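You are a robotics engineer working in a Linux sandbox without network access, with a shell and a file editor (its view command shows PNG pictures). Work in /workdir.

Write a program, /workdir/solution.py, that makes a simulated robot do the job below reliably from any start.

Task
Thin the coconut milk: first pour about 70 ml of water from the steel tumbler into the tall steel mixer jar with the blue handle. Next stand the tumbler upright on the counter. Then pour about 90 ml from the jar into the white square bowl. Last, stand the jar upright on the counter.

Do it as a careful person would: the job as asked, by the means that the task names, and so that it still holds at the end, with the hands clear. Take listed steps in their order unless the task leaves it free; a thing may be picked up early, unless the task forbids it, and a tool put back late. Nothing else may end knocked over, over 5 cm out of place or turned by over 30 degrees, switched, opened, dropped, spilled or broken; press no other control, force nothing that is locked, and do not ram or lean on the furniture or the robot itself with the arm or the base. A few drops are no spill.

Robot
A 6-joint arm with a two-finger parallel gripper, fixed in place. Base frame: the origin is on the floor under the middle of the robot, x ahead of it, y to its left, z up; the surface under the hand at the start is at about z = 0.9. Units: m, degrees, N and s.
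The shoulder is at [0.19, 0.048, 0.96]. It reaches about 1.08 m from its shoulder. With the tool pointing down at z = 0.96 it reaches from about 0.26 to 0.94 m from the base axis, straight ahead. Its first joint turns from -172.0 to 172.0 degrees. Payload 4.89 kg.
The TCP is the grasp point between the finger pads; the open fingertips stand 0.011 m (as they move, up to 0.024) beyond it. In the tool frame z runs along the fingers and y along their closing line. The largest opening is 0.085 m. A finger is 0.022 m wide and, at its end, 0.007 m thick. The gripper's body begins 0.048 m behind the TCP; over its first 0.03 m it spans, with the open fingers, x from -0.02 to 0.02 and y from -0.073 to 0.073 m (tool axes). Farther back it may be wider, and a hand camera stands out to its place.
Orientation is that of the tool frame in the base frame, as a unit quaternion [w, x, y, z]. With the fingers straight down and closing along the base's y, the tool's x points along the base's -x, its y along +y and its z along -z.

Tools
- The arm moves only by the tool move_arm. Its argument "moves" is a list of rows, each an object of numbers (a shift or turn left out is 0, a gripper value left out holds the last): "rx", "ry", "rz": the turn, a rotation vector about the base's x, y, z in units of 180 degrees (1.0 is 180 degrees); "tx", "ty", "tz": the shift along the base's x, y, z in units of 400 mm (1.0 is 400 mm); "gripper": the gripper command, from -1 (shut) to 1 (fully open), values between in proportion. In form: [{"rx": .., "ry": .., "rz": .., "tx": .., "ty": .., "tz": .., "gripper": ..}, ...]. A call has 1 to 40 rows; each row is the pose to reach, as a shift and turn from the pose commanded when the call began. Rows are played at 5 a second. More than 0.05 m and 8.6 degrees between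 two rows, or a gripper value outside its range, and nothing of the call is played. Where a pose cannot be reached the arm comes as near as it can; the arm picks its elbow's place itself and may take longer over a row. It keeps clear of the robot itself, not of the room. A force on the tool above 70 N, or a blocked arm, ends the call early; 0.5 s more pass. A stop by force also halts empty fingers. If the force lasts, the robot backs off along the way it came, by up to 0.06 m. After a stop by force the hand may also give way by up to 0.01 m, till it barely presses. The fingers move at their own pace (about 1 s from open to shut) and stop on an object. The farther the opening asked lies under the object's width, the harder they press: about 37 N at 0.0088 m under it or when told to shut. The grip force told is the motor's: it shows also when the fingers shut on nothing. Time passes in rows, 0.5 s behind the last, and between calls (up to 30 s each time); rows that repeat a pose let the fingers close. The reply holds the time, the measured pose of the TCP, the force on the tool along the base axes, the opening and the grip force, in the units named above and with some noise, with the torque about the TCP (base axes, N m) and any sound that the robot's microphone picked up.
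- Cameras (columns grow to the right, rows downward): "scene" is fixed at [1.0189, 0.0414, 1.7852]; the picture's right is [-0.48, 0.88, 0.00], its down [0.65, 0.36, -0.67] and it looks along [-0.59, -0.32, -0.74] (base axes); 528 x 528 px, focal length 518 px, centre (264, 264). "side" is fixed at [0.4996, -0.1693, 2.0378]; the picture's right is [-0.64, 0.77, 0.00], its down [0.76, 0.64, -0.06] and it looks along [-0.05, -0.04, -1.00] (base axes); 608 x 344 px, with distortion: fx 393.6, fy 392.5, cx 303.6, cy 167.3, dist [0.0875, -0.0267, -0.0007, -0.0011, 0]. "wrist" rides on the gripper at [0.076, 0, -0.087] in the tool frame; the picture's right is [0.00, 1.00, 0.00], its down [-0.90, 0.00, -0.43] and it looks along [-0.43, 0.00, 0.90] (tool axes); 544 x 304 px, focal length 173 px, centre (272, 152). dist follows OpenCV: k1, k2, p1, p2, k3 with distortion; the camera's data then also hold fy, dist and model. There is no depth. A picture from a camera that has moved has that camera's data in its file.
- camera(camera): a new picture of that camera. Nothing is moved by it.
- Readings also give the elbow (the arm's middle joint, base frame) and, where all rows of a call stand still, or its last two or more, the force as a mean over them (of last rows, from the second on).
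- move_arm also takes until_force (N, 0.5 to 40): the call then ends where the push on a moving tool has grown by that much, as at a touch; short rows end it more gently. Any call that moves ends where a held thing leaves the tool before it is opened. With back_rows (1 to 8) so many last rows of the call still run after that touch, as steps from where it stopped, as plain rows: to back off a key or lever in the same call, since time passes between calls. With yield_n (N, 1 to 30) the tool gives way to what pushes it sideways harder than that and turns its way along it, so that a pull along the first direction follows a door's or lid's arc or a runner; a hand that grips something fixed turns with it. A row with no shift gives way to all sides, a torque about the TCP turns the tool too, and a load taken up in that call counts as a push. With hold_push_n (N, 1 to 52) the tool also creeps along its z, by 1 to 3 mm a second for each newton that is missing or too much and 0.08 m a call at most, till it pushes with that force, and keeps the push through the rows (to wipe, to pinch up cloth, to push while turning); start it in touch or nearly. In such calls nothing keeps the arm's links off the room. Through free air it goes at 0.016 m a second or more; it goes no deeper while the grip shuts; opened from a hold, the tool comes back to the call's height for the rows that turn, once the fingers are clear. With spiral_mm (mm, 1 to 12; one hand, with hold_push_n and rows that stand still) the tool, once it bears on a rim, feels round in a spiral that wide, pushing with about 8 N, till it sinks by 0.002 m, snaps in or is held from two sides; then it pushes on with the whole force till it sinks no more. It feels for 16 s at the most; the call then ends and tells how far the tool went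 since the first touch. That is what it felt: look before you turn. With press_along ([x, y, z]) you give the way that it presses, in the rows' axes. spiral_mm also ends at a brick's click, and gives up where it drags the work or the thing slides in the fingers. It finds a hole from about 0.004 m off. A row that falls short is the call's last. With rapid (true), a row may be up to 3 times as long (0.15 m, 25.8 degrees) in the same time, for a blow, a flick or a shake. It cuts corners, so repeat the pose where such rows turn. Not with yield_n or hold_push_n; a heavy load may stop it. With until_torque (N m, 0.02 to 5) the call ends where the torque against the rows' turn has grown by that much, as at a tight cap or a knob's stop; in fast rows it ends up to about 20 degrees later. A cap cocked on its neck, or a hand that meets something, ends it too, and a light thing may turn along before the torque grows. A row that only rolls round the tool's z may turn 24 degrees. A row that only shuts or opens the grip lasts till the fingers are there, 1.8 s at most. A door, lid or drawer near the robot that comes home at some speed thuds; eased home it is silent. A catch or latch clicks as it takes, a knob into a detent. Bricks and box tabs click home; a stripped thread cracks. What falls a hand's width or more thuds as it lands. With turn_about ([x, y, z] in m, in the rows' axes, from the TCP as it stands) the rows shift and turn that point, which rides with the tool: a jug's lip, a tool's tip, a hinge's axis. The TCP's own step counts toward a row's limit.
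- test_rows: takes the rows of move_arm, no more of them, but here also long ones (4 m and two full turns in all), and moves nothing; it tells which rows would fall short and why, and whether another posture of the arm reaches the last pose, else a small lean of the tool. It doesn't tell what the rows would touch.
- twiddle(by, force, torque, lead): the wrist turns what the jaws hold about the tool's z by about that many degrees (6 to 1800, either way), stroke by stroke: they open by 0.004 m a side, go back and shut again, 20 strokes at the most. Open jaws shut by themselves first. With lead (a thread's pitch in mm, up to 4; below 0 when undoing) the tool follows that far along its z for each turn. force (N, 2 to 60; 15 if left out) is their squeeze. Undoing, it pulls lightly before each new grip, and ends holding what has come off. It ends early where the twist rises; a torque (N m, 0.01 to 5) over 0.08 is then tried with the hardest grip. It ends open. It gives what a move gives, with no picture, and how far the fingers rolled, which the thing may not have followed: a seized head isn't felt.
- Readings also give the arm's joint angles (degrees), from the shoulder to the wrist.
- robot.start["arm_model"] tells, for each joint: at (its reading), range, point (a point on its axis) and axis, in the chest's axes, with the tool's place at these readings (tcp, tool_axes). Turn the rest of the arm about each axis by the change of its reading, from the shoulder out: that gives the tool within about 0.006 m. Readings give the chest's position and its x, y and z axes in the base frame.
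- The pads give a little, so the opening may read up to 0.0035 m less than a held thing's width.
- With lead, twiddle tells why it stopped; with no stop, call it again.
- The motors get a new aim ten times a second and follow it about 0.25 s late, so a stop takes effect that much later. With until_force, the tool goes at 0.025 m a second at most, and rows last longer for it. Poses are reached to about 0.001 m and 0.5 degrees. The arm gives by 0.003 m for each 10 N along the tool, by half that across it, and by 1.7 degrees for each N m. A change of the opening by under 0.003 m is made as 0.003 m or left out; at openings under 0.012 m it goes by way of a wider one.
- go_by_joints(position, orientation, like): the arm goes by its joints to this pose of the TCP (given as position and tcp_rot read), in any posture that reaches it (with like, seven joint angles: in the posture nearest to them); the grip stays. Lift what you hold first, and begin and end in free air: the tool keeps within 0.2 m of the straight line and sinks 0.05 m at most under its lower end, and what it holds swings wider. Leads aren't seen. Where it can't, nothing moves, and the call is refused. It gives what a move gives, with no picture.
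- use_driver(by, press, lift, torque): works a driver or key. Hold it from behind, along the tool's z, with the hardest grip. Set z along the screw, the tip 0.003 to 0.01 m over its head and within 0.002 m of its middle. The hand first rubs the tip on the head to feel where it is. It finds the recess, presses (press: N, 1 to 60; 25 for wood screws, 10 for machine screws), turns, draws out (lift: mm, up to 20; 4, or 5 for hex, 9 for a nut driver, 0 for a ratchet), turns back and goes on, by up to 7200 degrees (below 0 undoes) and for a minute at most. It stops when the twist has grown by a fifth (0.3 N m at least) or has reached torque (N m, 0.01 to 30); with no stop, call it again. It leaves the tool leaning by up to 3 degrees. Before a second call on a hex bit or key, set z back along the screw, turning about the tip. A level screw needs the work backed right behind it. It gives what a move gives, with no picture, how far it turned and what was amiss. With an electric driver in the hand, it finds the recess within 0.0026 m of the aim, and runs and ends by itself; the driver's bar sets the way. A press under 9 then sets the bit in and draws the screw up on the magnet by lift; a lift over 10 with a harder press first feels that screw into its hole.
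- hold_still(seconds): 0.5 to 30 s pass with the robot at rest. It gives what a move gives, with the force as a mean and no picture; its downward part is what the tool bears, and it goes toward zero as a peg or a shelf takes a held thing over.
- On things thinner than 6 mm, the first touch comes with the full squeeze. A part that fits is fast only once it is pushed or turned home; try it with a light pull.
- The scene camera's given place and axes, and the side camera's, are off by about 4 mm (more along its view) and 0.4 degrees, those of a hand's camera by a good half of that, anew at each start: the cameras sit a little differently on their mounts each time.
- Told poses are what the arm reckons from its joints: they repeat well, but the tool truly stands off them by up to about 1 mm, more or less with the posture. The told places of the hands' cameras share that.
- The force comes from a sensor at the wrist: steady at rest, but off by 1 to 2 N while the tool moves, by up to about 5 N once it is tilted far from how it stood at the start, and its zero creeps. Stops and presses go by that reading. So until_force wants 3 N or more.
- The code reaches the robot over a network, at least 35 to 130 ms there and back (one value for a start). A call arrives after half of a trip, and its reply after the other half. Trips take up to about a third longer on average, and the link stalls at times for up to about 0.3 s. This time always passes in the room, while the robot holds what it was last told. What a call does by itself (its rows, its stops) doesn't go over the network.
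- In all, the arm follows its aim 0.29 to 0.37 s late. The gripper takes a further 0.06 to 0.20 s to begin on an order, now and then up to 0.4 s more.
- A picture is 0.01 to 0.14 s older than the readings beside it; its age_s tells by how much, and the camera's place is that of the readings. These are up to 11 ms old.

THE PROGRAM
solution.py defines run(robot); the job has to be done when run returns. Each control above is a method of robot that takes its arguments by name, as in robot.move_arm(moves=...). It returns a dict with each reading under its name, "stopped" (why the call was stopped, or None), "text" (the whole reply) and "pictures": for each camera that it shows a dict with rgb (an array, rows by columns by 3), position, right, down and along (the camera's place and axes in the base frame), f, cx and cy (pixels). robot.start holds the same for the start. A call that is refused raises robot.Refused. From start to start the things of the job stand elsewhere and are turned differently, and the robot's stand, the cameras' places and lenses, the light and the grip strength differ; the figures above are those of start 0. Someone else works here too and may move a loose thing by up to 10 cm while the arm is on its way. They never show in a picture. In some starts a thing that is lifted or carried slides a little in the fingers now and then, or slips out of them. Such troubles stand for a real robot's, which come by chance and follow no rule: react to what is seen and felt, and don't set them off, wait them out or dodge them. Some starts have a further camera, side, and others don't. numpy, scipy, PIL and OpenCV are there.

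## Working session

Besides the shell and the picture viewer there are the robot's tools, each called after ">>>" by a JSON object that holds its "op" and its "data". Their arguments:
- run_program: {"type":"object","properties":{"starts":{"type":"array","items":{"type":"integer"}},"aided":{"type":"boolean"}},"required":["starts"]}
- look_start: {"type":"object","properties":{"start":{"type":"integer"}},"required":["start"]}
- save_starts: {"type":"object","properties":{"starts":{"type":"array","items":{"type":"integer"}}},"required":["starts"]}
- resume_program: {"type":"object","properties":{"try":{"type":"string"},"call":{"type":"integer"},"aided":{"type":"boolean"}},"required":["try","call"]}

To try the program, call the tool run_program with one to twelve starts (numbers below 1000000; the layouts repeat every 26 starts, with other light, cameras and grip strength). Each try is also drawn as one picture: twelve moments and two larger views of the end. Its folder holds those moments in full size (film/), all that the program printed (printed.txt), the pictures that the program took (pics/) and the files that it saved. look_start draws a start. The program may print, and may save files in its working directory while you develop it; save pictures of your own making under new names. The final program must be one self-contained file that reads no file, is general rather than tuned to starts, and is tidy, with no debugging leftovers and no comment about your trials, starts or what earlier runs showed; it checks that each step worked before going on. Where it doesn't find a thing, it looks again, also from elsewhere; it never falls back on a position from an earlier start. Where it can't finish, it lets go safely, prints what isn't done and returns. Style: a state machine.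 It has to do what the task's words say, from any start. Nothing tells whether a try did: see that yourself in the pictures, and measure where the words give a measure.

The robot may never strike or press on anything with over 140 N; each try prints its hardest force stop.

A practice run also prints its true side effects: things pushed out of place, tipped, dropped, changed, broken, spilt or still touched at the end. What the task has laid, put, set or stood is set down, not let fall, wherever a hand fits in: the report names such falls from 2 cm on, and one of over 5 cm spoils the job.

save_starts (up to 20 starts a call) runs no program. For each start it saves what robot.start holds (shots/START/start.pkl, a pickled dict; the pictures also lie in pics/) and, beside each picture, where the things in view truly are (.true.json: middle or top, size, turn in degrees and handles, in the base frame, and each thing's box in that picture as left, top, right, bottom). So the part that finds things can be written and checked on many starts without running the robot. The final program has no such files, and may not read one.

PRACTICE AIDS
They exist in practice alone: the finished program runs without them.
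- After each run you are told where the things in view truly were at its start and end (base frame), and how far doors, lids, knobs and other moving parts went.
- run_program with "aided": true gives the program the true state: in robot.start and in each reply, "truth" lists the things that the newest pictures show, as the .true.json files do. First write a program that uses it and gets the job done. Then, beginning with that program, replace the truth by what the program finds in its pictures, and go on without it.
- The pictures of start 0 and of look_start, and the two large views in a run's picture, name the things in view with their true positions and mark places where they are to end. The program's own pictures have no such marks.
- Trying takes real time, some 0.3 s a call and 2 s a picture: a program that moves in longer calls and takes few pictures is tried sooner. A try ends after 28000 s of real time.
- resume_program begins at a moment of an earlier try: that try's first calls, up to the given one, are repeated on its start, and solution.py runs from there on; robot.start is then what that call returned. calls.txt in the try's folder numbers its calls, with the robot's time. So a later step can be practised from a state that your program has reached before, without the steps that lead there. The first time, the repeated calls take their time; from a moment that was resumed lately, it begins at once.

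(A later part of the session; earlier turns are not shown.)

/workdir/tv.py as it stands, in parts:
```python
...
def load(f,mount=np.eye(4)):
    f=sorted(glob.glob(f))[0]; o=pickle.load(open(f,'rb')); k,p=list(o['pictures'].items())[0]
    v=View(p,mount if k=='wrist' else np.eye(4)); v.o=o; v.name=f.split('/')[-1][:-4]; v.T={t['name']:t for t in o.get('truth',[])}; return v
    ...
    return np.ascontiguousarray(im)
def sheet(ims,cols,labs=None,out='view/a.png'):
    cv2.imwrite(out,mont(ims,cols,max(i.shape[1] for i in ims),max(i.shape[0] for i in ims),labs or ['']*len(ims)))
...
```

```bash
cd /workdir && sed -n 420,800p main.py
```

```text
            scatter = np.linalg.qr(np.vstack([0.23 * offsets, 0.39 * scatter]), mode="r")
            mean = best.mean(0)
        pose = pose @ frame(mean[:3], mean[3:])
        return float(self.match(pose, lines, blurs[-1])), pose

    def guesses(self, vessel, area, count):
        """The likeliest poses of a standing vessel within an area, by its rim alone."""
        (x0, y0), (x1, y1) = area
        grid = np.mgrid[x0:x1:0.005, y0:y1:0.005].reshape(2, -1).T
        grid = grid[self.shows(place_of(vessel.standing(grid)))]
        if len(grid):
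            grid = grid[vessel.could_be_at(self, vessel.standing(grid))]
        if not len(grid):
            return []
        poses = np.concatenate([vessel.standing(grid, yaw) for yaw in vessel.yaws])
        supports = self.match(poses, vessel.rim(), 3 if self.pose[2, 3] < vessel.top + 0.3 else 1.5)
        found = []
        while len(found) < count and supports.max() > 0:
            found.append(poses[supports.argmax()])
            supports[spread_out(place_of(poses) - place_of(found[-1])) < 0.02] = 0
        return found

    def settle(self, vessel, pose):
        """Refines a standing pose in a distant view."""
        spread = (0.004, 0.004, 0, 0, 0, vessel.yaw_spread)
        return self.refine(vessel, pose, spread, (1.5, 1.5, 0.8, 0.8))

    def pinpoint(self, vessel, pose):
        """Refines a standing pose in a close view, where the size tells the distance."""
        spread = (0.003, 0.003, 0.003, 0, 0, vessel.yaw_spread)
        blurs = (3, 3, 1.5, 1.5, 1.5, 0.8, 0.8, 0.8, 0.5, 0.5, 0.5)
        return best_of(self.refine(vessel, pose, spread, blurs[2 * k:], k) for k in range(2))

    def follow(self, vessel, pose, grip):
        """The pose of a held vessel, which may have slid or swung between the pads."""
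        def merit(fit):
            distance, angle = apart(pose, fit[1])
            return fit[0] - 2.5 * distance - 0.2 * angle

        spread = np.array([0.002, 0.002, 0.002, 0.025, 0.025, 0])
        blurs = (3, 3, 1.5, 1.5, 1.5, 0.8, 0.8, 0.8, 0.8, 0.5, 0.5, 0.5)
        fits = [self.refine(vessel, pose, spread, blurs),
                self.refine(vessel, pose, spread / 2, blurs[3:])]
        slips = np.mgrid[-40:41:4, 0:1, -16:51:4, -6:7:6, -36:37:4, 0:1].reshape(6, -1).T
        poses = pose @ grip @ frame(slips[:, :3] / 1000, slips[:, 3:] * DEG) @ np.linalg.inv(grip)
        in_fingers = between(poses, pose @ grip)[:, 2, 3] < 0.027
        merits = merit((in_fingers * self.match(poses, vessel.rim(), 3), poses))
        for seed in range(8):
            best = merits.argmax()
            merits[np.abs(slips - slips[best]).max(1) <= 6] = -np.inf
            fits.append(self.refine(vessel, poses[best], spread, blurs[2:], seed))
        for share in (1, 0.5):
            fits.append(self.refine(vessel, max(fits, key=merit)[1], share * spread, blurs[2:], 1))
        return max(fits, key=merit)

    def misses(self, vessel, held, held_pose):
        """Tells whether a vessel's rim is absent where it should show beside a held one."""
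        rim = transform(vessel.pose, vessel.rim(96))
        behind = held.hides(self.eye_in(held_pose), transform(np.linalg.inv(held_pose), rim[:, 0]))
        free = self.shows(rim[:, 0]) & ~behind
        shifts = frame(np.mgrid[-8:9, -8:9, 0:1].reshape(3, -1).T / 1000)
        return free.mean() > 0.25 and self.match(shifts, rim[free], 0.8).max() < 0.35

    def shore_support(self, vessel, pose, amounts):
        """The support for each of some amounts of liquid in a vessel."""
        up = pose[2, :3]
        levels = vessel.level(np.arccos(min(up[2], 1)), amounts)
        lines, shows = vessel.shore(up, levels, self.eye_in(pose))
        lines = transform(pose, lines)
        lengths = shows * np.linalg.norm(np.diff(self.pixels(lines), axis=-2)[..., 0, :], axis=-1)
        return dot(self.support(lines, 0.8), lengths) / (lengths.sum(-1) + 20)


def best_of(fits):
    return max(fits, key=lambda fit: fit[0], default=(0.0, None))


class Eyes:
    """The cameras. Close looks also tell how the wrist camera truly sits on its mount."""
    CAMERA = np.array([0.076, 0, -0.087])
    SURE, SURE_IN_HAND = 0.3, 0.15

    def __init__(self, robot):
        self.robot = robot
        self.first = {name: View(picture) for name, picture in robot.start["pictures"].items()}
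        self.fixed = [name for name in self.first if name != "wrist"]
        self.mount = np.eye(4)
        self.equations = [(0.25 * axis, 0.0) for axis in (X, Y, Z)]
        self.sightings = {}

    def view(self, camera="wrist"):
        picture = self.robot.camera(camera=camera)["pictures"][camera]
        return View(picture, self.mount) if camera == "wrist" else View(picture)

    def fixed_views(self):
        return [self.view(camera) for camera in self.fixed]

    @staticmethod
    def appraise(vessel, views, guess):
        """How well distant views agree on a standing vessel near a guess, and its pose there."""
        fits = [view.settle(vessel, guess) for view in views if view.shows(place_of(guess))]
        return sum(max(support - 0.2, -0.05) for support, _ in fits), best_of(fits)[1]

    def search(self, vessel, views, area):
        """Merit and pose for the places in an area where a vessel may stand, the best first."""
        places = [self.appraise(vessel, views, guess)
                  for view in views for guess in view.guesses(vessel, area, 3)]
        return sorted((place for place in places if place[0] > 0.05), key=lambda place: -place[0])

    def shows_elsewhere(self, vessel):
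        """Tells whether the fixed cameras see a vessel best in a place where it newly appears."""
        for merit, pose in self.search(vessel, self.fixed_views(), vessel.surroundings())[:1]:
            if spread_out(place_of(pose) - place_of(vessel.pose)) > 0.025:
                before, _ = self.appraise(vessel, [self.first[name] for name in self.fixed], pose)
                return merit > max(before, 0.1) + 0.1
        return False

    def sight(self, vessel, view, in_hand=False):
        """Updates a standing vessel's pose from a close view. Gives how far that moved it,
        or None where it is not to be seen."""
        was = place_of(vessel.pose)
        guesses = [vessel.pose] + view.guesses(vessel, vessel.surroundings(), 2)
        fits = [view.pinpoint(vessel, guess) for guess in guesses]
        support, pose = best_of(fit for fit in fits if abs(fit[1][2, 3] - vessel.top) < 0.016)
        if support < (self.SURE_IN_HAND if in_hand else self.SURE):
            return None
        seen = between(view.pose, pose)
        self.calibrate(vessel, view.told[:3, :3], place_of(view.told @ seen))
        view.pose = view.told @ self.mount
        yaw = bearing((pose if vessel.yaw_spread else vessel.pose)[:3, 0])
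        vessel.pose = vessel.standing(place_of(view.pose @ seen)[:2], yaw)
        return spread_out(place_of(vessel.pose) - was)

    def calibrate(self, vessel, axes, place):
        """Shifts the mount so that rims lie at their height, and in one place from all sides."""
        self.equations.append((axes[2], vessel.top - place[2]))
        if vessel in self.sightings:
            earlier_axes, earlier_place = self.sightings[vessel]
            turned, moved = axes - earlier_axes, earlier_place - place
            if spread_out(moved - turned @ place_of(self.mount)) < 0.008 * np.linalg.norm(turned):
                self.equations += zip(turned[:2], moved[:2])
        self.sightings[vessel] = axes, place
        rows, values = map(np.array, zip(*self.equations))
        self.mount = frame(np.linalg.lstsq(rows, values, rcond=None)[0])


# ---------------------------------------------------------------- the arm

class Arm:
    """Moves the tool along planned paths, and keeps track of the pose last commanded."""
    SHOULDER = np.array([0.06, 0, 0.96])
    UPPER, FORE, OFFSET, WRIST, HAND = 0.425, 0.392, 0.134, 0.1, 0.242
    LOWEST = np.array([-170, -95, 2, -66, 12, -175]) * DEG
    HIGHEST = np.array([170, 112, 164, 273, 168, 175]) * DEG
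    HAND_BALLS = np.array(
        [(0, 0, -z, 0.044) for z in (0.085, 0.12, 0.16, 0.2, 0.24, 0.27)]
        + [(0.076, y, -0.1, 0.027) for y in (-0.025, 0, 0.025)]
        + [(0, side * y, z, radius) for side in (-1, 1) for y, z, radius in
           ((0.055, -0.055, 0.025), (0.052, -0.025, 0.018), (0.047, 0, 0.014))])

    def __init__(self, robot):
        self.robot = robot
        self.reading = robot.start
        self.pose = self.measured()

    def measured(self):
        turn = Rotation.from_quat(np.roll(self.reading["tcp_rot"], -1))
        return frame(self.reading["position"], turn.as_rotvec())

    def joints(self, poses):
        """The joint angles for tool poses, elbow up. Out of reach the elbow is straight."""
        x, z = poses[..., :3, 0], poses[..., :3, 2]
        wrist = place_of(poses) - self.HAND * z - self.SHOULDER
        q1 = bearing(wrist) - np.arcsin(self.OFFSET / np.maximum(spread_out(wrist), self.OFFSET))
        ahead, left = heading(q1), heading(q1 + np.pi / 2)
        dip = np.arctan2(-dot(z, ahead), -z[..., 2])
        link = np.cos(dip)[..., None] * ahead - np.sin(dip)[..., None] * Z
        end = wrist - self.WRIST * link
        bend = (dot(end, ahead) ** 2 + end[..., 2] ** 2 - self.UPPER ** 2 - self.FORE ** 2)
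        q3 = np.arccos(np.clip(bend / (2 * self.UPPER * self.FORE), -1, 1))
        q2 = (np.arctan2(dot(end, ahead), end[..., 2])
              - np.arctan2(self.FORE * np.sin(q3), self.UPPER + self.FORE * np.cos(q3)))
        q4 = (q2 + q3 - dip + 76 * DEG) % (2 * np.pi) - 76 * DEG
        q5 = np.arccos(np.clip(dot(z, left), -1, 1))
        q6 = np.arctan2(dot(x, np.cross(link, z)), -dot(x, link))
        return np.stack([q1, q2, q3, q4, q5, q6], -1)

    def skeleton(self, joints):
        """The tool's poses for rows of joint angles, and the limbs as ends and radius."""
        q1, q2, q3, q4, q5, q6 = joints.T[..., None]
        ahead, left = heading(q1[:, 0]), heading(q1[:, 0] + np.pi / 2)
        dip = q2 + q3 - q4
        link = np.cos(dip) * ahead - np.sin(dip) * Z
        elbow = self.SHOULDER + self.UPPER * (np.sin(q2) * ahead + np.cos(q2) * Z)
        end = elbow + self.FORE * (np.sin(q2 + q3) * ahead + np.cos(q2 + q3) * Z)
        wrist = end + self.OFFSET * left
        poses = (frame(wrist + self.WRIST * link, q1 * Z) @ frame(turn=dip * Y)
                 @ frame(turn=(np.pi / 2 - q5) * X) @ frame(turn=np.pi * Y)
                 @ frame(self.HAND * Z, q6 * Z))
        return poses, ((self.SHOULDER + 0.138 * left, elbow + 0.138 * left, 0.06),
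                       (elbow - 0.02 * left, elbow + 0.18 * left, 0.075),
                       (elbow, end, 0.05), (end, wrist, 0.048),
                       (wrist - 0.02 * link, wrist + 0.06 * link, 0.045))

    def clearance(self, joints, obstacles):
        """For each row of joint angles, the arm's distance from the counter and the obstacles."""
        poses, limbs = self.skeleton(joints)
        centres = np.concatenate([transform(poses, self.HAND_BALLS[:, :3])]
                                 + [np.linspace(a, b, 8, axis=1) for a, b, _ in limbs], 1)
        radii = np.concatenate([self.HAND_BALLS[:, 3]] + [[radius] * 8 for _, _, radius in limbs])
        distance = np.where(centres[..., 0] > COUNTER_AREA[0][0], centres[..., 2] - COUNTER, 1)
        for *top, radius in obstacles:
            beside, above = spread_out(centres - top) - radius, centres[..., 2] - top[2]
            distance = np.minimum(distance, np.hypot(np.maximum(beside, 0), np.maximum(above, 0)))
        return (distance - radii).min(1)

    def strain(self, poses, obstacles):
        """A cost for coming near joint limits and obstacles; infinite for an impossible path."""
        joints = self.joints(poses)
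        room = np.minimum(joints - self.LOWEST, self.HIGHEST - joints).min(0) / (30 * DEG)
        if room.min() < 0.1 or np.any(np.abs(np.diff(joints, axis=0)) > 100 * DEG):
            return np.inf
        room = np.append(room, self.clearance(joints, obstacles).min() / 0.04)
        return np.inf if room.min() < 0.1 else float((1 / np.minimum(room, 1) - 1).sum())

    def play(self, poses, gripper=None, **options):
        """One call with a row for each pose. Tells whether it ended at a touch."""
        rows = np.hstack([(place_of(poses) - place_of(self.pose)) / 0.4,
                          turn_of(poses @ np.linalg.inv(self.pose)) / np.pi])
        grip = {} if gripper is None else {"gripper": gripper}
        moves = [dict(zip(("tx", "ty", "tz", "rx", "ry", "rz"), row), **grip)
                 for row in rows.tolist()]
        try:
            self.reading = self.robot.move_arm(moves=moves, **options)
        except self.robot.Refused as refusal:
            self.wait(0.5)
            self.pose = self.measured()
            raise Trouble(f"a move was refused ({refusal})") from refusal
        stopped = self.reading["stopped"]
        distance, angle = apart(self.measured(), poses[-1])
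        short = distance > 0.015 or angle > 5 * DEG
        self.pose = self.measured() if stopped or short else poses[-1]
        if stopped and "until_force" in options:
            return True
        if stopped or short:
            raise Trouble(stopped or "the arm fell short of its goal")
        return False

    def sweep(self, path, stride=0.045, twist=8 * DEG, rows_per_call=ROWS_PER_CALL):
        """Merges into path(t) and follows it from 0 to 1, starting and stopping gently."""
        gap = between(path(np.zeros(1)), self.pose)

        def joined(t):
            return path(t) @ shares_of(gap, 1 - t)

        t = np.linspace(0, 1, 81)
        poses = joined(t)
        distance, angle = apart(poses[:-1], poses[1:])
        rows = np.append(0, np.cumsum(1.5 * np.maximum(distance / stride, angle / twist) + 1e-6))
        calls = int(np.ceil(max(rows[-1] / rows_per_call, angle.sum() / (170 * DEG))))
        count = max(int(np.ceil(rows[-1] / calls)), 2)
        for call in range(calls):
            done = (call + ease(np.arange(1, count + 1) / count)) / calls
            self.play(joined(np.interp(done * rows[-1], rows, t)))

    def glide(self, goal, stride=0.025, twist=4 * DEG):
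        self.sweep(lambda t: goal, stride, twist)

    def travel(self, goal, obstacles):
        """Takes the empty hand to a pose by way of the joints, rising over the obstacles."""
        start, end = self.joints(self.pose), self.joints(goal)

        def course(t, rise):
            t = t[:, None]
            lifted = rise * ease(3 * np.minimum(t, 1 - t)) * np.array([0, -1, 0, -1, 0, 0])
            return start + ease(1.4 * t - 0.2) * (end - start) + lifted

        for rise in np.array([0, 8, 16, 28, 40]) * DEG:
            room = self.clearance(course(np.linspace(0, 1, 60), rise), obstacles)
            if room.min() > min(0.04, room[0] - 0.002, room[-1] - 0.002):
                return self.sweep(lambda t: self.skeleton(course(t, rise))[0])
        raise Trouble("there is no clear way for the arm")

    def set_fingers(self, opening):
        self.play(np.array([self.pose] * 2), opening)

    def wait(self, seconds):
        self.reading = self.robot.hold_still(seconds=seconds)

    def feel_down(self, depth, force):
        """Lowers the tool till it bears on something. Tells whether it did."""
        drops = np.linspace(0, -depth, min(int(depth / 0.003), ROWS_PER_CALL) + 1)[1:, None]
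        return self.play(frame(drops * Z) @ self.pose, until_force=force)


# ---------------------------------------------------------------- the job

class Pour:
    """One of the job's pours: what is asked, how the source is handled, and what is done."""
    RAMP = ease(np.arange(1, 8) / 7)

    def __init__(self, source, target, wanted):
        self.source, self.target, self.wanted = source, target, wanted
        self.planned_grip = self.grip = self.yaw = self.azimuth = None
        self.tilt = 0.0
        self.carried = False
        self.doubted_place = np.zeros(3)
        self.full = self.content = None
        self.poured = 0.0
        self.rounds = 0

    def missing(self):
        return self.wanted - self.poured

    def enough(self, doubt=0):
        return self.missing() < 0.12 * self.wanted + doubt

    def home(self):
        return frame(place_of(self.source.pose), self.yaw * Z)

    def standoffs(self):
        """The tool's stations on its way to the grip."""
        return [frame(up * Z) @ self.home() @ self.grip @ frame(-back * Z)
                for back, up in self.source.standoffs]

    def tilted(self, tilts):
        """The tool's poses with the source tilted over the target."""
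        return self.source.pouring(self.target, self.azimuth, tilts) @ self.grip

    def tilt_at(self, tool):
        axis = (tool @ np.linalg.inv(self.grip))[:3, 2]
        return np.arctan2(dot(axis, heading(self.azimuth)), axis[2])

    def carrying(self, t):
        """The tool's poses from above the source's place (0) to the target (1)."""
        t = np.asarray(t, float)[..., None]
        end = place_of(self.source.pouring(self.target, self.azimuth, 0))
        start = np.append(place_of(self.source.pose)[:2], end[2])
        yaw = self.yaw + t * (self.azimuth - self.yaw)
        return frame(start + t * (end - start), yaw * Z) @ self.grip

    def course(self):
        return np.concatenate([self.standoffs(), [self.home() @ self.grip],
                               self.carrying(np.linspace(0, 1, 10)),
                               self.tilted(np.linspace(0, self.source.steepest, 8))])

    def stages(self, peak):
        """Rows of tilts for each stage of a round: up to the peak in steps, and briskly back."""
        onset = self.source.brimming_tilt(self.content)
        rest = self.source.brimming_tilt(self.content - self.missing()) - self.source.cutoff
        ends = [self.tilt] + [onset + share * (peak - onset) for share in (0.1, 0.6, 1)] + [rest]
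        return [a + (b - a) * self.RAMP for a, b in zip(ends, ends[1:])]

    def outflow(self, stages):
        """What the stages let out, with the pauses that follow them."""
        held = [np.pad(tilts, (0, pause), "edge") for tilts, pause in zip(stages, (8, 8, 3, 3))]
        return self.source.outflow(self.content, np.concatenate(held))

    def schedule(self):
        """The stages that let out what is missing."""
        wanted = self.missing() + (0 if self.rounds else self.source.film)
        peaks = self.source.brimming_tilt(self.content - wanted - np.linspace(0, 80, 12))
        outflows = [self.outflow(self.stages(peak)) for peak in peaks]
        return self.stages(np.interp(wanted, outflows, peaks))


class Job:
    """The state machine. Each state does one step, checks it, and gives the next state."""
    MOST_SETBACKS = 8
    MOST_ROUNDS = 4
    MOVED = 0.02

    def __init__(self, robot):
        self.arm, self.eyes = Arm(robot), Eyes(robot)
        self.resting_pose = self.arm.pose
        self.tumbler, self.jar, self.bowl = self.vessels = Tumbler(), Jar(), Bowl()
        self.pours = [Pour(self.tumbler, self.jar, 70), Pour(self.jar, self.bowl, 90)]
        self.at_source = False
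        self.setbacks = 0

    @property
```

```bash
cd /workdir && sed -n 800,1140p main.py
```

```text
    @property
    def pour(self):
        return self.pours[0]

    def run(self):
        state = self.survey
        while state:
            try:
                state = state()
            except Trouble as trouble:
                print(f"Setback in '{state.__name__}': {trouble}.")
                self.setbacks += 1
                state = self.recover if self.setbacks <= self.MOST_SETBACKS + 3 else self.give_up

    # -- helpers

    def obstacles(self, but=None):
        """The vessels, and the crowded back of the counter beyond the bowl."""
        known = [vessel for vessel in self.vessels if vessel.pose is not None]
        found = [part for vessel in known if vessel is not but for part in vessel.obstacles()]
        if self.bowl in known:
            found.append((self.bowl.pose[0, 3] + 10.1, self.bowl.pose[1, 3], COUNTER + 0.15, 10))
        return found

    def outward(self, vessel):
        return bearing(place_of(vessel.pose) - self.arm.SHOULDER)

    def look_down_on(self, spot, height, choice=0):
        """Takes the wrist camera above a spot. Later choices look from other sides."""
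        now, options = self.arm.joints(self.arm.pose), []
        for azimuth, slant in itertools.product(np.arange(0, 360, 15) * DEG, (0, 20 * DEG)):
            camera = spot + height * (Z - np.tan(slant) * heading(azimuth))
            pose = frame(camera) @ pointing(azimuth, 78 * DEG - slant) @ frame(-Eyes.CAMERA)
            way = np.abs(self.arm.joints(pose) - now).max()
            options.append((way + 6 * slant + self.arm.strain(pose[None], self.obstacles()), pose))
        options = sorted((option for option in options if option[0] < np.inf), key=lambda o: o[0])
        if not options:
            return None
        self.arm.travel(options[min(6 * choice, len(options) - 1)][1], self.obstacles())
        return self.eyes.view()

    def confirm(self, vessel, choice=0):
        """Looks at a vessel from close above. Gives the view, or None where it is not there."""
        for _ in range(3):
            height = 0.22 if vessel is self.jar else 0.2
            view = self.look_down_on(place_of(vessel.pose), height, choice)
            moved = self.eyes.sight(vessel, view) if view else None
            if moved is None:
                return None
            if moved < self.MOVED:
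                vessel.inspected = vessel is not self.jar or vessel.find_handle(view)
                return view if vessel.inspected else None
        return None

    def find(self, vessel):
        """Looks for a vessel where it is thought to be, then from elsewhere all over the counter."""
        view = vessel.pose is not None and (self.confirm(vessel) or self.confirm(vessel, 1))
        if view:
            return view
        for azimuth in (-25, -55, 5, 35):
            spot = self.arm.SHOULDER + 0.55 * heading(azimuth * DEG)
            views = [self.look_down_on(spot, 0.45)] + self.eyes.fixed_views()
            for _, pose in self.eyes.search(vessel, list(filter(None, views)), COUNTER_AREA)[:2]:
                vessel.pose = pose
                view = self.confirm(vessel)
                if view:
                    return view
        vessel.pose = None
        self.setbacks += 3
        raise Trouble(f"the {vessel.name} is nowhere seen standing upright")

    def holding(self):
        low, high = self.pour.source.gaps
        return low < self.arm.reading["finger_gap"] < high and self.arm.reading["finger_force"] > 5

    def see_grip(self):
        """Sees how the source sits in the fingers. Gives the view and the source's pose, or None."""
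        pour = self.pour
        if not self.holding():
            raise Trouble(f"the {pour.source.name} is not in the fingers")
        for _ in range(2):
            view = self.eyes.view()
            expected = self.arm.pose @ np.linalg.inv(pour.grip)
            support, pose = view.follow(pour.source, expected, pour.grip)
            if support > Eyes.SURE_IN_HAND:
                pour.grip = between(pose, self.arm.pose)
                return view, pose
        return None

    def check_grip(self):
        seen = self.see_grip()
        if not seen:
            raise Trouble(f"the {self.pour.source.name} is not seen in the fingers")
        return seen

    def check_firm_grip(self):
        view, pose = self.check_grip()
        distance, angle = apart(self.pour.planned_grip, self.pour.grip)
        if distance > 0.013 or angle > 12 * DEG:
            raise Trouble(f"the {self.pour.source.name} has slid in the fingers")
        return view, pose

    def sag(self):
        """By how much the source's tilt stays behind the one that the tool should give it."""
        pour = self.pour
        expected = self.arm.pose @ np.linalg.inv(pour.grip)
        _, pose = self.eyes.view().follow(pour.source, expected, pour.grip)
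        return np.arccos(expected[2, 2]) - np.arccos(pose[2, 2])

    def doubt_target(self):
        """Has the target looked for again, unless that has already found it in this place."""
        pour, place = self.pour, place_of(self.pour.target.pose)
        if spread_out(place - pour.doubted_place) > self.MOVED:
            pour.doubted_place = place
            raise Trouble(f"the {pour.target.name} is not seen where it was")

    def tilt_to(self, tilt):
        pour, start = self.pour, self.pour.tilt
        if tilt or start:
            self.arm.sweep(lambda t: pour.tilted(start + t * (tilt - start)), 0.018, 3.5 * DEG, 15)
            pour.tilt = tilt

    def gauge(self, low, high):
        """Reads what the held source contains, or None where its shoreline does not show."""
        amounts = np.arange(max(low, 5), high, 0.5)
        for _ in range(3):
            self.arm.wait(2)
            seen = [self.check_grip() for _ in range(3)]
            supports = np.array([view.shore_support(self.pour.source, pose, amounts)
                                 for view, pose in seen])
            readings = amounts[supports.argmax(1)]
            if np.ptp(readings) < 2 + 0.012 * readings.mean():
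                break
        return float(np.median(readings)) if supports.max(1).mean() > 0.15 else None

    # -- states

    def survey(self):
        for vessel in self.vessels:
            places = self.eyes.search(vessel, self.eyes.first.values(), COUNTER_AREA)
            vessel.pose = places[0][1] if places else None
        return self.inspect

    def inspect(self):
        for vessel in (self.pour.target, self.pour.source):
            if not vessel.inspected:
                self.find(vessel)
        return self.plan

    def plan(self):
        """Picks the grip and the direction of the pour. The source keeps to the open part of the
        counter, which lies toward the robot and the tumbler."""
        pour, options = self.pour, []
        obstacles = self.obstacles(but=pour.source)
        side = np.sign(self.outward(pour.target) - self.outward(self.tumbler))
        for grip, yaw, cost in pour.source.grips(self.outward(pour.source)):
            for aside in side * pour.source.asides:
                swing = (self.outward(pour.target) + aside - yaw) % (2 * np.pi)
                for turn in (swing, swing - 2 * np.pi):
                    pour.grip, pour.yaw, pour.azimuth = grip, yaw, yaw + turn
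                    strain = self.arm.strain(pour.course(), obstacles)
                    detour = 0.05 * abs(turn) + max(abs(aside) - 60 * DEG, 0)
                    options.append((cost + strain + detour, grip, yaw, yaw + turn))
        cost, pour.grip, pour.yaw, pour.azimuth = min(options, key=lambda option: option[0])
        if cost == np.inf:
            raise Trouble(f"the arm cannot bring the {pour.source.name} to the {pour.target.name}")
        pour.planned_grip, pour.tilt = pour.grip, 0.0
        return self.reach

    def reach(self):
        """Closes in on the source, looking again at every station."""
        pour, source = self.pour, self.pour.source
        self.arm.travel(pour.standoffs()[0], self.obstacles())
        self.arm.set_fingers(source.opening)
        for station in range(len(source.standoffs) + 1):
            if station:
                self.at_source = True
                self.arm.glide((pour.standoffs() + [pour.home() @ pour.grip])[station])
            moved = self.eyes.sight(source, self.eyes.view(), station == len(source.standoffs))
            if moved is None or moved > self.MOVED:
                raise Trouble(f"the {source.name} is no longer where it was")
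        if moved > 0.002:
            self.arm.glide(pour.home() @ pour.grip)
        return self.grasp

    def grasp(self):
        self.eyes.sightings.pop(self.pour.source, None)
        self.arm.set_fingers(-1.0)
        if not self.holding():
            self.arm.wait(0.5)
        if not self.holding():
            raise Trouble(f"the fingers missed the {self.pour.source.name}")
        return self.lift

    def lift(self):
        rise = self.pour.carrying(0)[2, 3] - self.arm.pose[2, 3]
        self.arm.glide(self.pour.carrying(0), stride=rise / 9)
        self.check_firm_grip()
        return self.carry

    def carry(self):
        pour = self.pour
        pour.carried = True
        self.arm.sweep(pour.carrying, 0.03, 6 * DEG)
        self.check_firm_grip()
        if self.eyes.shows_elsewhere(pour.target):
            self.doubt_target()
        return self.measure if pour.content is None else self.aim

    def measure(self):
        """Reads what the source holds, and so how much has left it."""
        pour, source = self.pour, self.pour.source
        self.tilt_to(source.gauge_tilt)
        span = (pour.full - 1.8 * pour.wanted, pour.full + 15) if pour.full else source.fills
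        left = self.gauge(*span) or pour.content
        if left is None:
            raise Trouble(f"no liquid is seen in the {source.name}")
        pour.full, pour.content = pour.full or left, pour.content or left
        pour.poured = pour.full - left - source.film if pour.rounds else 0.0
        done = pour.enough(source.gauge_error) or pour.rounds >= self.MOST_ROUNDS
        return self.bring_back if done else self.aim

    def aim(self):
        """Tilts till the liquid is near the lip, and makes sure that the target is below."""
        pour = self.pour
        brink = pour.source.brimming_tilt(pour.content) - 7 * DEG
        self.tilt_to(brink)
        view, pose = self.check_firm_grip()
        if view.misses(pour.target, pour.source, pose):
            self.doubt_target()
        self.tilt_to(brink)
        return self.tip

    def tip(self):
        """One round of pouring, which is cut short where the source turns in the fingers."""
        pour = self.pour
        *early, last, back = stages = pour.schedule()
        left = pour.content - pour.outflow(stages)
        pour.content, pour.rounds = None, pour.rounds + 1
        for tilts in early:
            self.arm.play(pour.tilted(tilts))
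            pour.tilt = tilts[-1]
            sag = self.sag()
            if abs(sag) > 2.5 * DEG:
                return self.measure
        allowance = 0.6 * sag * Pour.RAMP
        self.arm.play(pour.tilted(last + allowance))
        self.arm.play(pour.tilted(back + allowance[::-1]))
        pour.tilt, pour.content = back[-1], left
        return self.measure

    def bring_back(self):
        pour = self.pour
        self.tilt_to(0.0)
        if pour.carried:
            t = np.linspace(0, 1, 50)
            distance, angle = apart(pour.carrying(t), self.arm.pose)
            start = t[np.argmin(distance + 0.1 * angle)]
            self.arm.sweep(lambda s: pour.carrying(start * (1 - s)), 0.03, 6 * DEG)
            pour.carried = False
        return self.set_down

    def set_down(self):
        pour = self.pour
        seen = self.see_grip()
        height = np.clip(seen[1][2, 3] - pour.source.top, 0.002, 0.012) if seen else 0.05
        self.arm.glide(frame(height * Z) @ pour.home() @ pour.grip)
        if not self.arm.feel_down(height + 0.02, pour.source.landing_force):
            raise Trouble(f"the {pour.source.name} did not meet the counter")
        return self.release

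    def release(self):
        source = self.pour.source
        self.arm.set_fingers(source.opening)
        start = self.arm.pose
        for back, up in reversed(source.standoffs):
            self.arm.glide(frame(up * Z) @ start @ frame(-back * Z))
        self.at_source = self.pour.carried = False
        return self.check_standing

    def check_standing(self):
        pour = self.pour
        moved = self.eyes.sight(pour.source, self.eyes.view())
        if moved is None or moved > self.MOVED:
            self.find(pour.source)
        pour.source.inspected = False
        return self.check_bowl if pour.target is self.bowl and pour.rounds else self.review

    def check_bowl(self):
        pour, bowl = self.pour, self.bowl
        bowl.content = pour.poured
        view = self.confirm(bowl) or self.confirm(bowl, 1)
        if view:
            amounts = np.arange(0, 250, 0.5)
            supports = view.shore_support(bowl, view.pinpoint(bowl, bowl.pose)[1], amounts)
            if supports.max() > 0.3:
                bowl.content = 0.75 * amounts[supports.argmax()] + 0.25 * pour.poured
                pour.full += bowl.content - pour.poured
                pour.poured = bowl.content
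        return self.review

    def review(self):
        pour = self.pour
        if not pour.enough():
            spent = pour.rounds >= self.MOST_ROUNDS or self.setbacks > self.MOST_SETBACKS
            return self.give_up if spent else self.inspect
        print(f"Poured about {pour.poured:.0f} ml from the {pour.source.name} into the "
              f"{pour.target.name}; the {pour.source.name} stands upright.")
        self.pours.pop(0)
        return self.inspect if self.pours else self.retire

    def retire(self):
        self.arm.travel(self.resting_pose, self.obstacles())

    def recover(self):
        """Puts down what is held, and has everything looked at afresh."""
        if not self.pours:
            return None
        for vessel in self.vessels:
            vessel.inspected = False
        if self.at_source and self.holding():
            if self.pour.carried:
                tilt = self.pour.tilt_at(self.arm.pose)
                self.pour.tilt = tilt if tilt > 10 * DEG else 0.0
            return self.bring_back
        if self.at_source:
            return self.release
        return self.inspect if self.setbacks <= self.MOST_SETBACKS else self.give_up

    def give_up(self):
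        for pour in self.pours:
            print(f"Not done: {pour.wanted} ml from the {pour.source.name} into the "
                  f"{pour.target.name} (about {pour.poured:.0f} ml are poured).")


def run(robot):
    Job(robot).run()
```

View /workdir/start0/pics/000_scene.png

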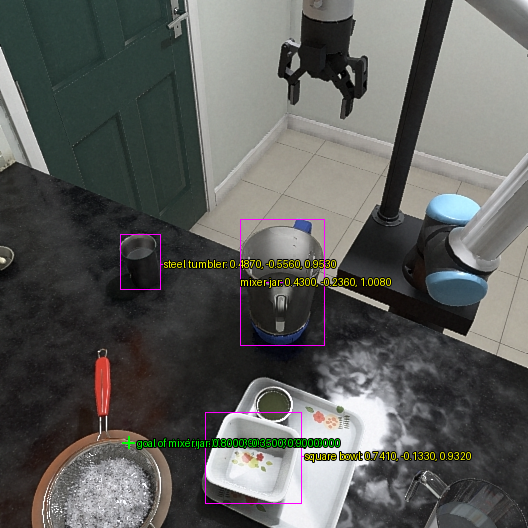

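View /workdir/start0/pics/000_side.png

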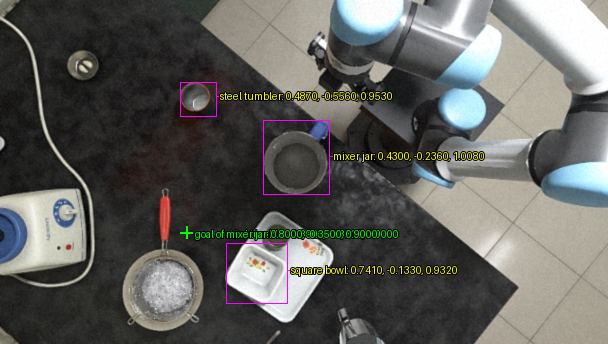

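```bash
cd /workdir && cat build.py && cat dev/hooks.py && cat /tmp/r.py && cat mock.py && cat t_rand.py && cat ed.py && cat dev/resume.py
```

```text
import sys
cal=sys.argv[1] if len(sys.argv)>1 else '0'
extra=''.join(open(f).read() for f in sys.argv[2:])
open('solution.py','w').write(open('main.py').read()+open('dev/hooks.py').read().replace('__CAL__',cal)+extra)


# ================================================================ DEV HOOKS
import pickle, time
np.set_printoptions(precision=4, suppress=True, linewidth=200)
CAL = __CAL__
LOG = []
G = {"n": 0, "state": "start", "job": None}


def log(*a):
    j = G["job"]
    with open("log.txt", "a") as f:
        f.write("%6.1f %-14s " % (j.arm.reading["time_s"] if j else 0, G["state"]) + " ".join(str(x) for x in a) + "\n")


def wrap(cls, name):
    def deco(fn):
        orig = getattr(cls, name)
        def w(*a, **k):
            return fn(orig, *a, **k)
        w.__name__ = name
        setattr(cls, name, w)
    return deco


@wrap(Eyes, "view")
def _(orig, s, camera="wrist"):
    o = s.robot.camera(camera=camera)
    j = G["job"]
    G["n"] += 1
    p = j.pours[0] if j.pours else None
    o.update(reading={k: v for k, v in j.arm.reading.items() if k != "pictures"}, tool=j.arm.pose, mount=s.mount,
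             vessels={v.name: v.pose for v in j.vessels},
             pour=p and {k: (v.name if isinstance(v, Vessel) else v) for k, v in vars(p).items()})
    pickle.dump(o, open("p%03d_%s_%s.pkl" % (G["n"], G["state"], camera), "wb"))
    picture = o["pictures"][camera]
    v = View(picture, s.mount) if camera == "wrist" else View(picture)
    v.n = G["n"]
    return v


@wrap(Eyes, "sight")
def _(orig, s, vessel, view, *a):
    r = orig(s, vessel, view, *a)
    sup = view.pinpoint(vessel, vessel.pose)[0]
    log("#%d sight" % view.n, vessel.name, "moved", r and round(r * 1e3, 1), "sup %.2f" % sup, place_of(vessel.pose), "mount", 1e3 * place_of(s.mount), turn_of(s.mount) / DEG)
    return r


@wrap(View, "follow")
def _(orig, s, vessel, pose, grip):
    sup, p = orig(s, vessel, pose, grip)
    d = between(pose, p)
    r = G["job"].arm.reading
    log("#%d follow sup %.2f" % (s.n, sup), "d", (1e3 * place_of(d)).round(1), (turn_of(d) / DEG).round(2), "tilt %.2f" % (np.arccos(min(p[2, 2], 1)) / DEG), "gap", r["finger_gap"], r["finger_force"], "F", r["contact_force"])
    return sup, p


@wrap(View, "shore_support")
def _(orig, s, vessel, pose, amounts):
    r = orig(s, vessel, pose, amounts)
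    log("#%d shore %s %.1f ml sup %.2f" % (s.n, vessel.name, amounts[r.argmax()], r.max()))
    return r


@wrap(View, "misses")
def _(orig, s, vessel, held, held_pose):
    rim = transform(vessel.pose, vessel.rim(96))
    behind = held.hides(s.eye_in(held_pose), transform(np.linalg.inv(held_pose), rim[:, 0]))
    free = s.shows(rim[:, 0]) & ~behind
    shifts = frame(np.mgrid[-8:9, -8:9, 0:1].reshape(3, -1).T / 1000)
    m = s.match(shifts, rim[free], 0.8) if free.any() else np.zeros(1)
    log("#%d misses free %.2f sup %.2f" % (s.n, free.mean(), m.max()), place_of(shifts[m.argmax()]))
    return orig(s, vessel, held, held_pose)


@wrap(Eyes, "search")
def _(orig, s, vessel, views, area):
    r = orig(s, vessel, views, area)
    log("search", vessel.name, [(round(m, 2), place_of(p)[:2].round(3).tolist()) for m, p in r[:4]])
    return r


@wrap(Arm, "play")
def _(orig, s, poses, *a, **k):
    t0 = time.time()
    try:
        return orig(s, poses, *a, **k)
    finally:
        if time.time() - t0 > 30:
            log("SLOW call: %d rows, %.0f s" % (len(poses), time.time() - t0))
        if "sound" in s.reading["text"] or s.reading["stopped"] and "until_force" not in k:
            log("REPLY", s.reading["stopped"], [l for l in s.reading["text"].split("\n") if "sound" in l])


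@wrap(Pour, "schedule")
def _(orig, s):
    t = orig(s)
    log("schedule content %.1f missing %.1f" % (s.content, s.missing()), "from %.1f brim %.1f" % (s.tilt / DEG, s.source.brimming_tilt(s.content) / DEG), (np.array(t)[:, -1] / DEG).round(2))
    return t


def weigh(j, tag, n):
    arm, src = j.arm, j.pour.source
    base, ws = arm.pose, []
    for k in range(n):
        arm.glide(frame((0.005 if src is j.tumbler else 0.011) * Z) @ base)
        arm.wait(2)
        arm.wait(0.5)
        a = arm.reading["mean force"][2]
        arm.set_fingers(src.opening if src is j.tumbler else -0.6)
        arm.wait(0.5)
        b = arm.reading["mean force"][2]
        ws.append((b - a) / 9.81e-3)
        arm.glide(base)
        arm.set_fingers(-1.0)
    msg = "WEIGH %s %s %.1f +- %.1f g %s" % (src.name, tag, np.mean(ws), np.std(ws) / np.sqrt(max(n - 1, 1)), np.round(ws))
    print(msg)
    log(msg)


for _name in ("survey inspect plan reach grasp lift carry sound aim measure tip check_amount bring_back set_down release "
              "check_standing check_bowl review retire recover give_up").split():
    if hasattr(Job, _name):
        def _state(orig, s, _name=_name):
            G["state"], G["job"] = _name, s
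            t0 = time.process_time()
            try:
                r = orig(s)
            except Trouble as e:
                log("TROUBLE", e)
                raise
            p = s.pours[0] if s.pours else None
            extra = ""
            if _name == "plan":
                extra = "az %.0f yaw %.0f" % (p.azimuth / DEG, p.yaw / DEG)
            if _name in ("sound", "measure", "tip", "check_bowl"):
                extra = "full %.1f model %.1f poured %.1f" % (p.full or 0, p.content or 0, p.poured)
                if _name != "tip":
                    print(_name, p.source.name, extra)
            if _name == "set_down":
                extra = "landed dz %.1f F %s" % (1e3 * ((s.arm.pose @ np.linalg.inv(p.grip))[2, 3] - p.source.top), s.arm.reading["contact_force"])
            log("done cpu %.1f" % (time.process_time() - t0), extra)
            if CAL and (_name == "grasp" and p.source.name not in G or _name == "set_down" and p.rounds):
                G[p.source.name] = 1
                weigh(s, _name, CAL)
            return r
        wrap(Job, _name)(_state)


def run(robot):
    j = G["job"] = Job(robot)
    o = pickle.load(open("/workdir/runs/022_start12/p020_check_standing_wrist.pkl", "rb"))
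    for v in j.vessels:
        v.pose = o["vessels"][v.name]
    print(robot.start["text"])
    print({k: v for k, v in robot.start.items() if k not in ("pictures", "text")})
    j.arm.travel(o["tool"], j.obstacles())
    real = robot.move_arm

    def spy(**k):
        print("TEST", robot.test_rows(moves=k["moves"]))
        r = real(**k)
        print("MOVE", r["text"])
        return r
    robot.move_arm = spy
    try:
        j.confirm(j.bowl)
    except Trouble as e:
        print(e)
    j.eyes.fixed_views()
"""Dry run of the motion logic with cheated eyes."""
import sys,time,pickle,importlib
import main as M
from main import *
class Robot:
    class Refused(Exception): pass
    def __init__(s,start,world):
        s.start=dict(start); s.pose=frame(start['position'],Rotation.from_quat(np.roll(start['tcp_rot'],-1)).as_rotvec())
        s.w=world; s.gap=0.085; s.force=0; s.t=0; s.calls=0; s.held=None; s.log=[]; s.pics=0
    def reading(s,stopped=None):
        q=Rotation.from_matrix(s.pose[:3,:3]).as_quat()
        return dict(position=list(place_of(s.pose)),tcp_rot=list(np.roll(q,1)),finger_gap=s.gap,finger_force=s.force,stopped=stopped,time_s=s.t,contact_force=[0,0,0],moment=[0,0,0],**{'mean force':[0,0,0]})
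    def move_arm(s,moves,**kw):
        assert 1<=len(moves)<=40,len(moves)
        prev=base=s.pose; s.calls+=1
        for m in moves:
            p=frame(turn=np.pi*np.array([m['rx'],m['ry'],m['rz']]))@base; p[:3,3]=place_of(base)+0.4*np.array([m['tx'],m['ty'],m['tz']])
            d,a=apart(prev,p); k=3 if kw.get('rapid') else 1
            if d>0.05*k or a>8.6*DEG*k: raise s.Refused(f'row too long {d} {a/DEG}')
            prev=s.pose=p; s.t+=0.2; s.log.append(p)
            if s.held:
                s.w[s.held]=p@s.rel
                if 'until_force' in kw and s.w[s.held][2,3]<s.top: s.t+=.5; return s.reading('touch')
        g=moves[-1].get('gripper')
        if g is not None:
            s.gap=(g+1)*0.0425; s.force=0; s.held=None; s.t+=1
            if g<-0.9:
                for n,gap in(('tumbler',0.068),('jar',0.004)):
                    if np.linalg.norm(place_of(s.w[n])-place_of(p))<0.08: s.held=n; s.rel=between(p,s.w[n]); s.gap=gap; s.top=s.w[n][2,3]
                s.force=30
        s.t+=0.5; return s.reading()
    def hold_still(s,seconds): s.t+=seconds+.5; return s.reading()
    def camera(s,camera): s.t+=0.2; s.pics+=1; return {'pictures':{camera:None}}
    def test_rows(s,moves): return {'would fall short':'none'}
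def patch(r):
    class V:
        def __init__(s,*a): pass
        def follow(s,v,pose,grip): return 0.8,r.w[v.name]@frame(turn=(bearing((np.linalg.inv(r.w[v.name])@pose)[:3,0]))*Z)
        def shore_support(s,v,pose,am): 
            p=r.job.pour; c=p.content if (p.content and v is p.source) else dict(tumbler=160,jar=510,bowl=90)[v.name]
            return np.exp(-(am-c)**2/50)
        def misses(s,*a): return False
        def pinpoint(s,v,p): return 1,p
        def __getattr__(s,k): raise AttributeError(k)
    M.View=V
    M.Eyes.search=lambda s,v,views,area:[(1,frame(np.r_[np.random.uniform(-1,1,2)*0.01,0])@r.w[v.name])]
    def sight(s,v,view,*a):
        d=spread_out(place_of(v.pose)-place_of(r.w[v.name])); v.pose=r.w[v.name].copy(); return d
    M.Eyes.sight=sight; M.Jar.find_handle=lambda s,v:True
def dry(start,world,verbose=False):
    r=Robot(start,world); patch(r); t0=time.process_time(); r.job=job=M.Job(r)
    info=[]
    pl=job.plan
    def plan():
        o=pl(); p=job.pour; info.append('%s az %4.0f turn %4.0f strain %.2f'%(p.source.name,(p.azimuth/DEG+180)%360-180,(p.azimuth-p.yaw)/DEG,job.arm.strain(p.course(),job.obstacles(but=p.source)))); return o
    plan.__name__='plan'; job.plan=plan
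    job.run(); return r,info,time.process_time()-t0
if __name__=='__main__':
    from t_find import truth
    import io,contextlib
    for s in map(int,sys.argv[1:]):
        st=pickle.load(open(f'shots/{s}/start.pkl','rb')); T=truth(s)
        world={v.name:v.standing(T[v.name][0][:2],T[v.name][1]*DEG) for v in (Tumbler(),Jar(),Bowl())}
        f=io.StringIO()
        with contextlib.redirect_stdout(f): r,info,cpu=dry(st,world)
        print(s,'t %.0f calls %d pics %d cpu %.1f'%(r.t,r.calls,r.pics,cpu),info,[l for l in f.getvalue().split('\n') if l.startswith(('Set','Not'))][:3])
from mock import *
import io,contextlib
rng=np.random.default_rng(int(sys.argv[1])); bad=0; worst=[]
sts=[pickle.load(open(f'shots/{s}/start.pkl','rb')) for s in range(16)]
for i in range(int(sys.argv[2])):
    st=sts[i%16]
    while True:
        T=rng.uniform((0.33,-0.85),(0.68,-0.45)); J=rng.uniform((0.38,-0.52),(0.68,-0.05)); B=np.array([rng.choice([.741,.791,.841]),rng.choice([-.083,-.133,-.183])])
        if np.linalg.norm(T-J)>0.2 and np.linalg.norm(J-B)>0.27: break
    yaw=rng.uniform(-180,180)
    world=dict(tumbler=Tumbler().standing(T,0.),jar=Jar().standing(J,yaw*DEG),bowl=Bowl().standing(B,-79*DEG))
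    f=io.StringIO()
    with contextlib.redirect_stdout(f): r,info,cpu=dry(st,world)
    msg=[l for l in f.getvalue().split('\n') if l.startswith(('Set','Not')) and 'aim' not in l]
    st_=max([float(x.split()[-1]) for x in info] or [0])
    if msg or st_>3: bad+=1; print(i,T.round(2),J.round(2),B,round(yaw),info[:2],msg[:1])
print('bad',bad)
class Ed:
    def __init__(s,f='main.py'): s.f=f; s.s=open(f).read()
    def __call__(s,a,b):
        assert s.s.count(a)==1,(s.s.count(a),a); s.s=s.s.replace(a,b)
    def between(s,a,z,b):
        assert s.s.count(a)==1,(s.s.count(a),a); i=s.s.index(a); j=s.s.index(z,i+len(a)); s.s=s.s[:i]+b+s.s[j:]
    def save(s): open(s.f,'w').write(s.s)


def restore(robot, start, pkl):
    o = pickle.load(open(pkl, "rb"))
    first = pickle.load(open("/workdir/shots/%d/start.pkl" % start, "rb"))
    robot.start = dict(robot.hold_still(seconds=0.5), pictures=first["pictures"])
    j = G["job"] = Job(robot)
    j.resting_pose = frame(first["position"], Rotation.from_quat(np.roll(first["tcp_rot"], -1)).as_rotvec())
    j.arm.pose, j.eyes.mount = o["tool"], o["mount"]
    j.eyes.equations += [(a, a @ place_of(o["mount"])) for a in (X, Y, Z)]
    for v in j.vessels:
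        v.pose, v.inspected = o["vessels"][v.name], True
    if o["pour"]["source"] == "jar":
        j.pours.pop(0)
    for k, v in o["pour"].items():
        if k not in ("source", "target"):
            setattr(j.pour, k, v)
    return j
```

```bash
cd /workdir && cat > /tmp/a.py <<'E'
import cv2,numpy as np,pickle
ims=[]
for s in list(range(16)):
    st=pickle.load(open(f'shots/{s}/start.pkl','rb'))
    im=np.array(st['pictures']['scene']['rgb'])[...,::-1].copy()
    h,w=im.shape[:2]; k=400/max(h,w); im=cv2.resize(im,None,fx=k,fy=k,interpolation=cv2.INTER_AREA)
    c=np.zeros((400,400,3),np.uint8); c[:im.shape[0],:im.shape[1]]=im
    cv2.putText(c,f"{s} {'side' in st['pictures']}",(5,20),0,0.7,(0,255,255),2); ims.append(c)
cv2.imwrite('view/a.png',np.vstack([np.hstack(ims[i:i+4]) for i in range(0,16,4)]))
E
python3 /tmp/a.py; cat runs/023*/printed.txt | head -80
```

```text
time_s: 0.0
position: [0.3867, -0.0322, 1.3255]
tcp_rot: [0.0, 0.0, 1.0, 0.0]
contact_force: [0.0, 0.0, 0.0]
moment: [0.0, 0.0, 0.0]
finger_gap: 0.0851
finger_force: 0.0
joint angles: [-29.7, -18.5, 0.0, 77.0, 58.5, 90.0, -29.8]
elbow: [-0.053, 0.073, 1.363]
chest position: [0.0001, -0.0001, 0.96]
chest axes: [[1.0, -0.0002, 0.0], [0.0002, 1.0, 0.0], [0.0, 0.0, 1.0]]
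{'stopped': None, 'time_s': 0.0, 'position': [0.3867, -0.0322, 1.3255], 'tcp_rot': [0.0, 0.0, 1.0, 0.0], 'contact_force': [0.0, 0.0, 0.0], 'moment': [0.0, 0.0, 0.0], 'finger_gap': 0.0851, 'finger_force': 0.0, 'joint angles': [-29.7, -18.5, 0.0, 77.0, 58.5, 90.0, -29.8], 'elbow': [-0.053, 0.073, 1.363], 'chest position': [0.0001, -0.0001, 0.96], 'chest axes': [[1.0, -0.0002, 0.0], [0.0002, 1.0, 0.0], [0.0, 0.0, 1.0]], 'truth': [{'name': 'steel tumbler', 'centre': [0.348, -0.563, 0.953], 'size': [0.074, 0.074, 0.105], 'yaw': 17.0, 'tilt': 0, 'foot_top_z': [0.9, 1.005]}, {'name': 'mixer jar', 'centre': [0.463, -0.264, 1.008], 'size': [0.194, 0.14, 0.215], 'yaw': 99.0, 'tilt': 0, 'foot_top_z': [0.9, 1.115], 'handles': [[0.449, -0.178, 1.039]]}, {'name': 'black granite counter', 'top': [0.8, -0.35, 0.9], 'size': [1.52, 0.9], 'yaw': -90.0}, {'name': 'square bowl', 'centre': [0.741, -0.133, 0.932], 'size': [0.135, 0.124, 0.057], 'yaw': -79.0, 'tilt': 0, 'foot_top_z': [0.903, 0.96]}], 'arm_model': {'at': [-29.73, -18.46, 0.0, 77.0, 58.52, 89.99, -29.75], 'range': [[-170.0, 170.0], [-95.0, 112.0], [0.0, 0.0], [2.0, 164.0], [-66.0, 273.0], [-170.0, 170.0], [-175.0, 175.0]], 'point': [[0.06, 0.0, 0.0], [0.1284, 0.1198, 0.0], [0.1284, 0.1198, 0.0], [-0.0534, 0.0728, 0.4031], [0.237, -0.093, 0.6077], [0.3, 0.0173, 0.6077], [0.3868, -0.0323, 0.5077]], 'axis': [[0.0, 0.0, 1.0], [0.4959, 0.8684, 0.0], [0.0, 0.0, 0.0], [0.4959, 0.8684, 0.0], [-0.4959, -0.8684, 0.0], [-0.8684, 0.4959, 0.0005], [-0.0003, 0.0004, -1.0]], 'slides': [False, False, False, False, False, False, False], 'tcp': [0.3867, -0.0322, 0.3656], 'tool_axes': [[-1.0, -0.0004, 0.0003], [-0.0004, 1.0, 0.0004], [-0.0003, 0.0004, -1.0]]}}
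TEST {'stopped': None, 'text': "would fall short: row 5, 6 (row 5: the arm would meet the robot's body; short by 0.004 m and 0.0 degrees; another posture of the arm reaches the last pose)", 'would fall short': "row 5, 6 (row 5: the arm would meet the robot's body; short by 0.004 m and 0.0 degrees; another posture of the arm reaches the last pose)", 'truth': [{'name': 'steel tumbler', 'centre': [0.348, -0.563, 0.953], 'size': [0.074, 0.074, 0.105], 'yaw': 17.0, 'tilt': 0, 'foot_top_z': [0.9, 1.005]}, {'name': 'mixer jar', 'centre': [0.463, -0.264, 1.008], 'size': [0.194, 0.14, 0.215], 'yaw': 99.0, 'tilt': 0, 'foot_top_z': [0.9, 1.115], 'handles': [[0.449, -0.178, 1.039]]}, {'name': 'black granite counter', 'top': [0.8, -0.35, 0.9], 'size': [1.52, 0.9], 'yaw': -90.0}, {'name': 'square bowl', 'centre': [0.741, -0.133, 0.932], 'size': [0.135, 0.124, 0.057], 'yaw': -79.0, 'tilt': 0, 'foot_top_z': [0.903, 0.96]}], 'pictures': {}}
MOVE time_s: 12.6
position: [0.2763, -0.4859, 1.131]
tcp_rot: [0.122, 0.836, -0.204, 0.495]
contact_force: [2.8, -0.1, 1.0]
moment: [0.05, 0.27, -0.14]
finger_gap: 0.0851
finger_force: 0.1
joint angles: [-106.0, -11.6, 0.0, 126.1, 134.5, 30.7, 112.7]
elbow: [0.0902, 0.08, 1.3761]
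out of reach, approached as far as the arm can: row 5 (row 5: the arm would meet the robot's body; short by 0.004 m and 0.0 degrees)
joints allow a turn about the tool's z of: [60.0, -280.0]
chest position: [0.0001, -0.0001, 0.96]
chest axes: [[1.0, 0.0, 0.0], [0.0, 1.0, 0.0], [0.0, 0.0, 1.0]]
the arm fell short of its goal
```

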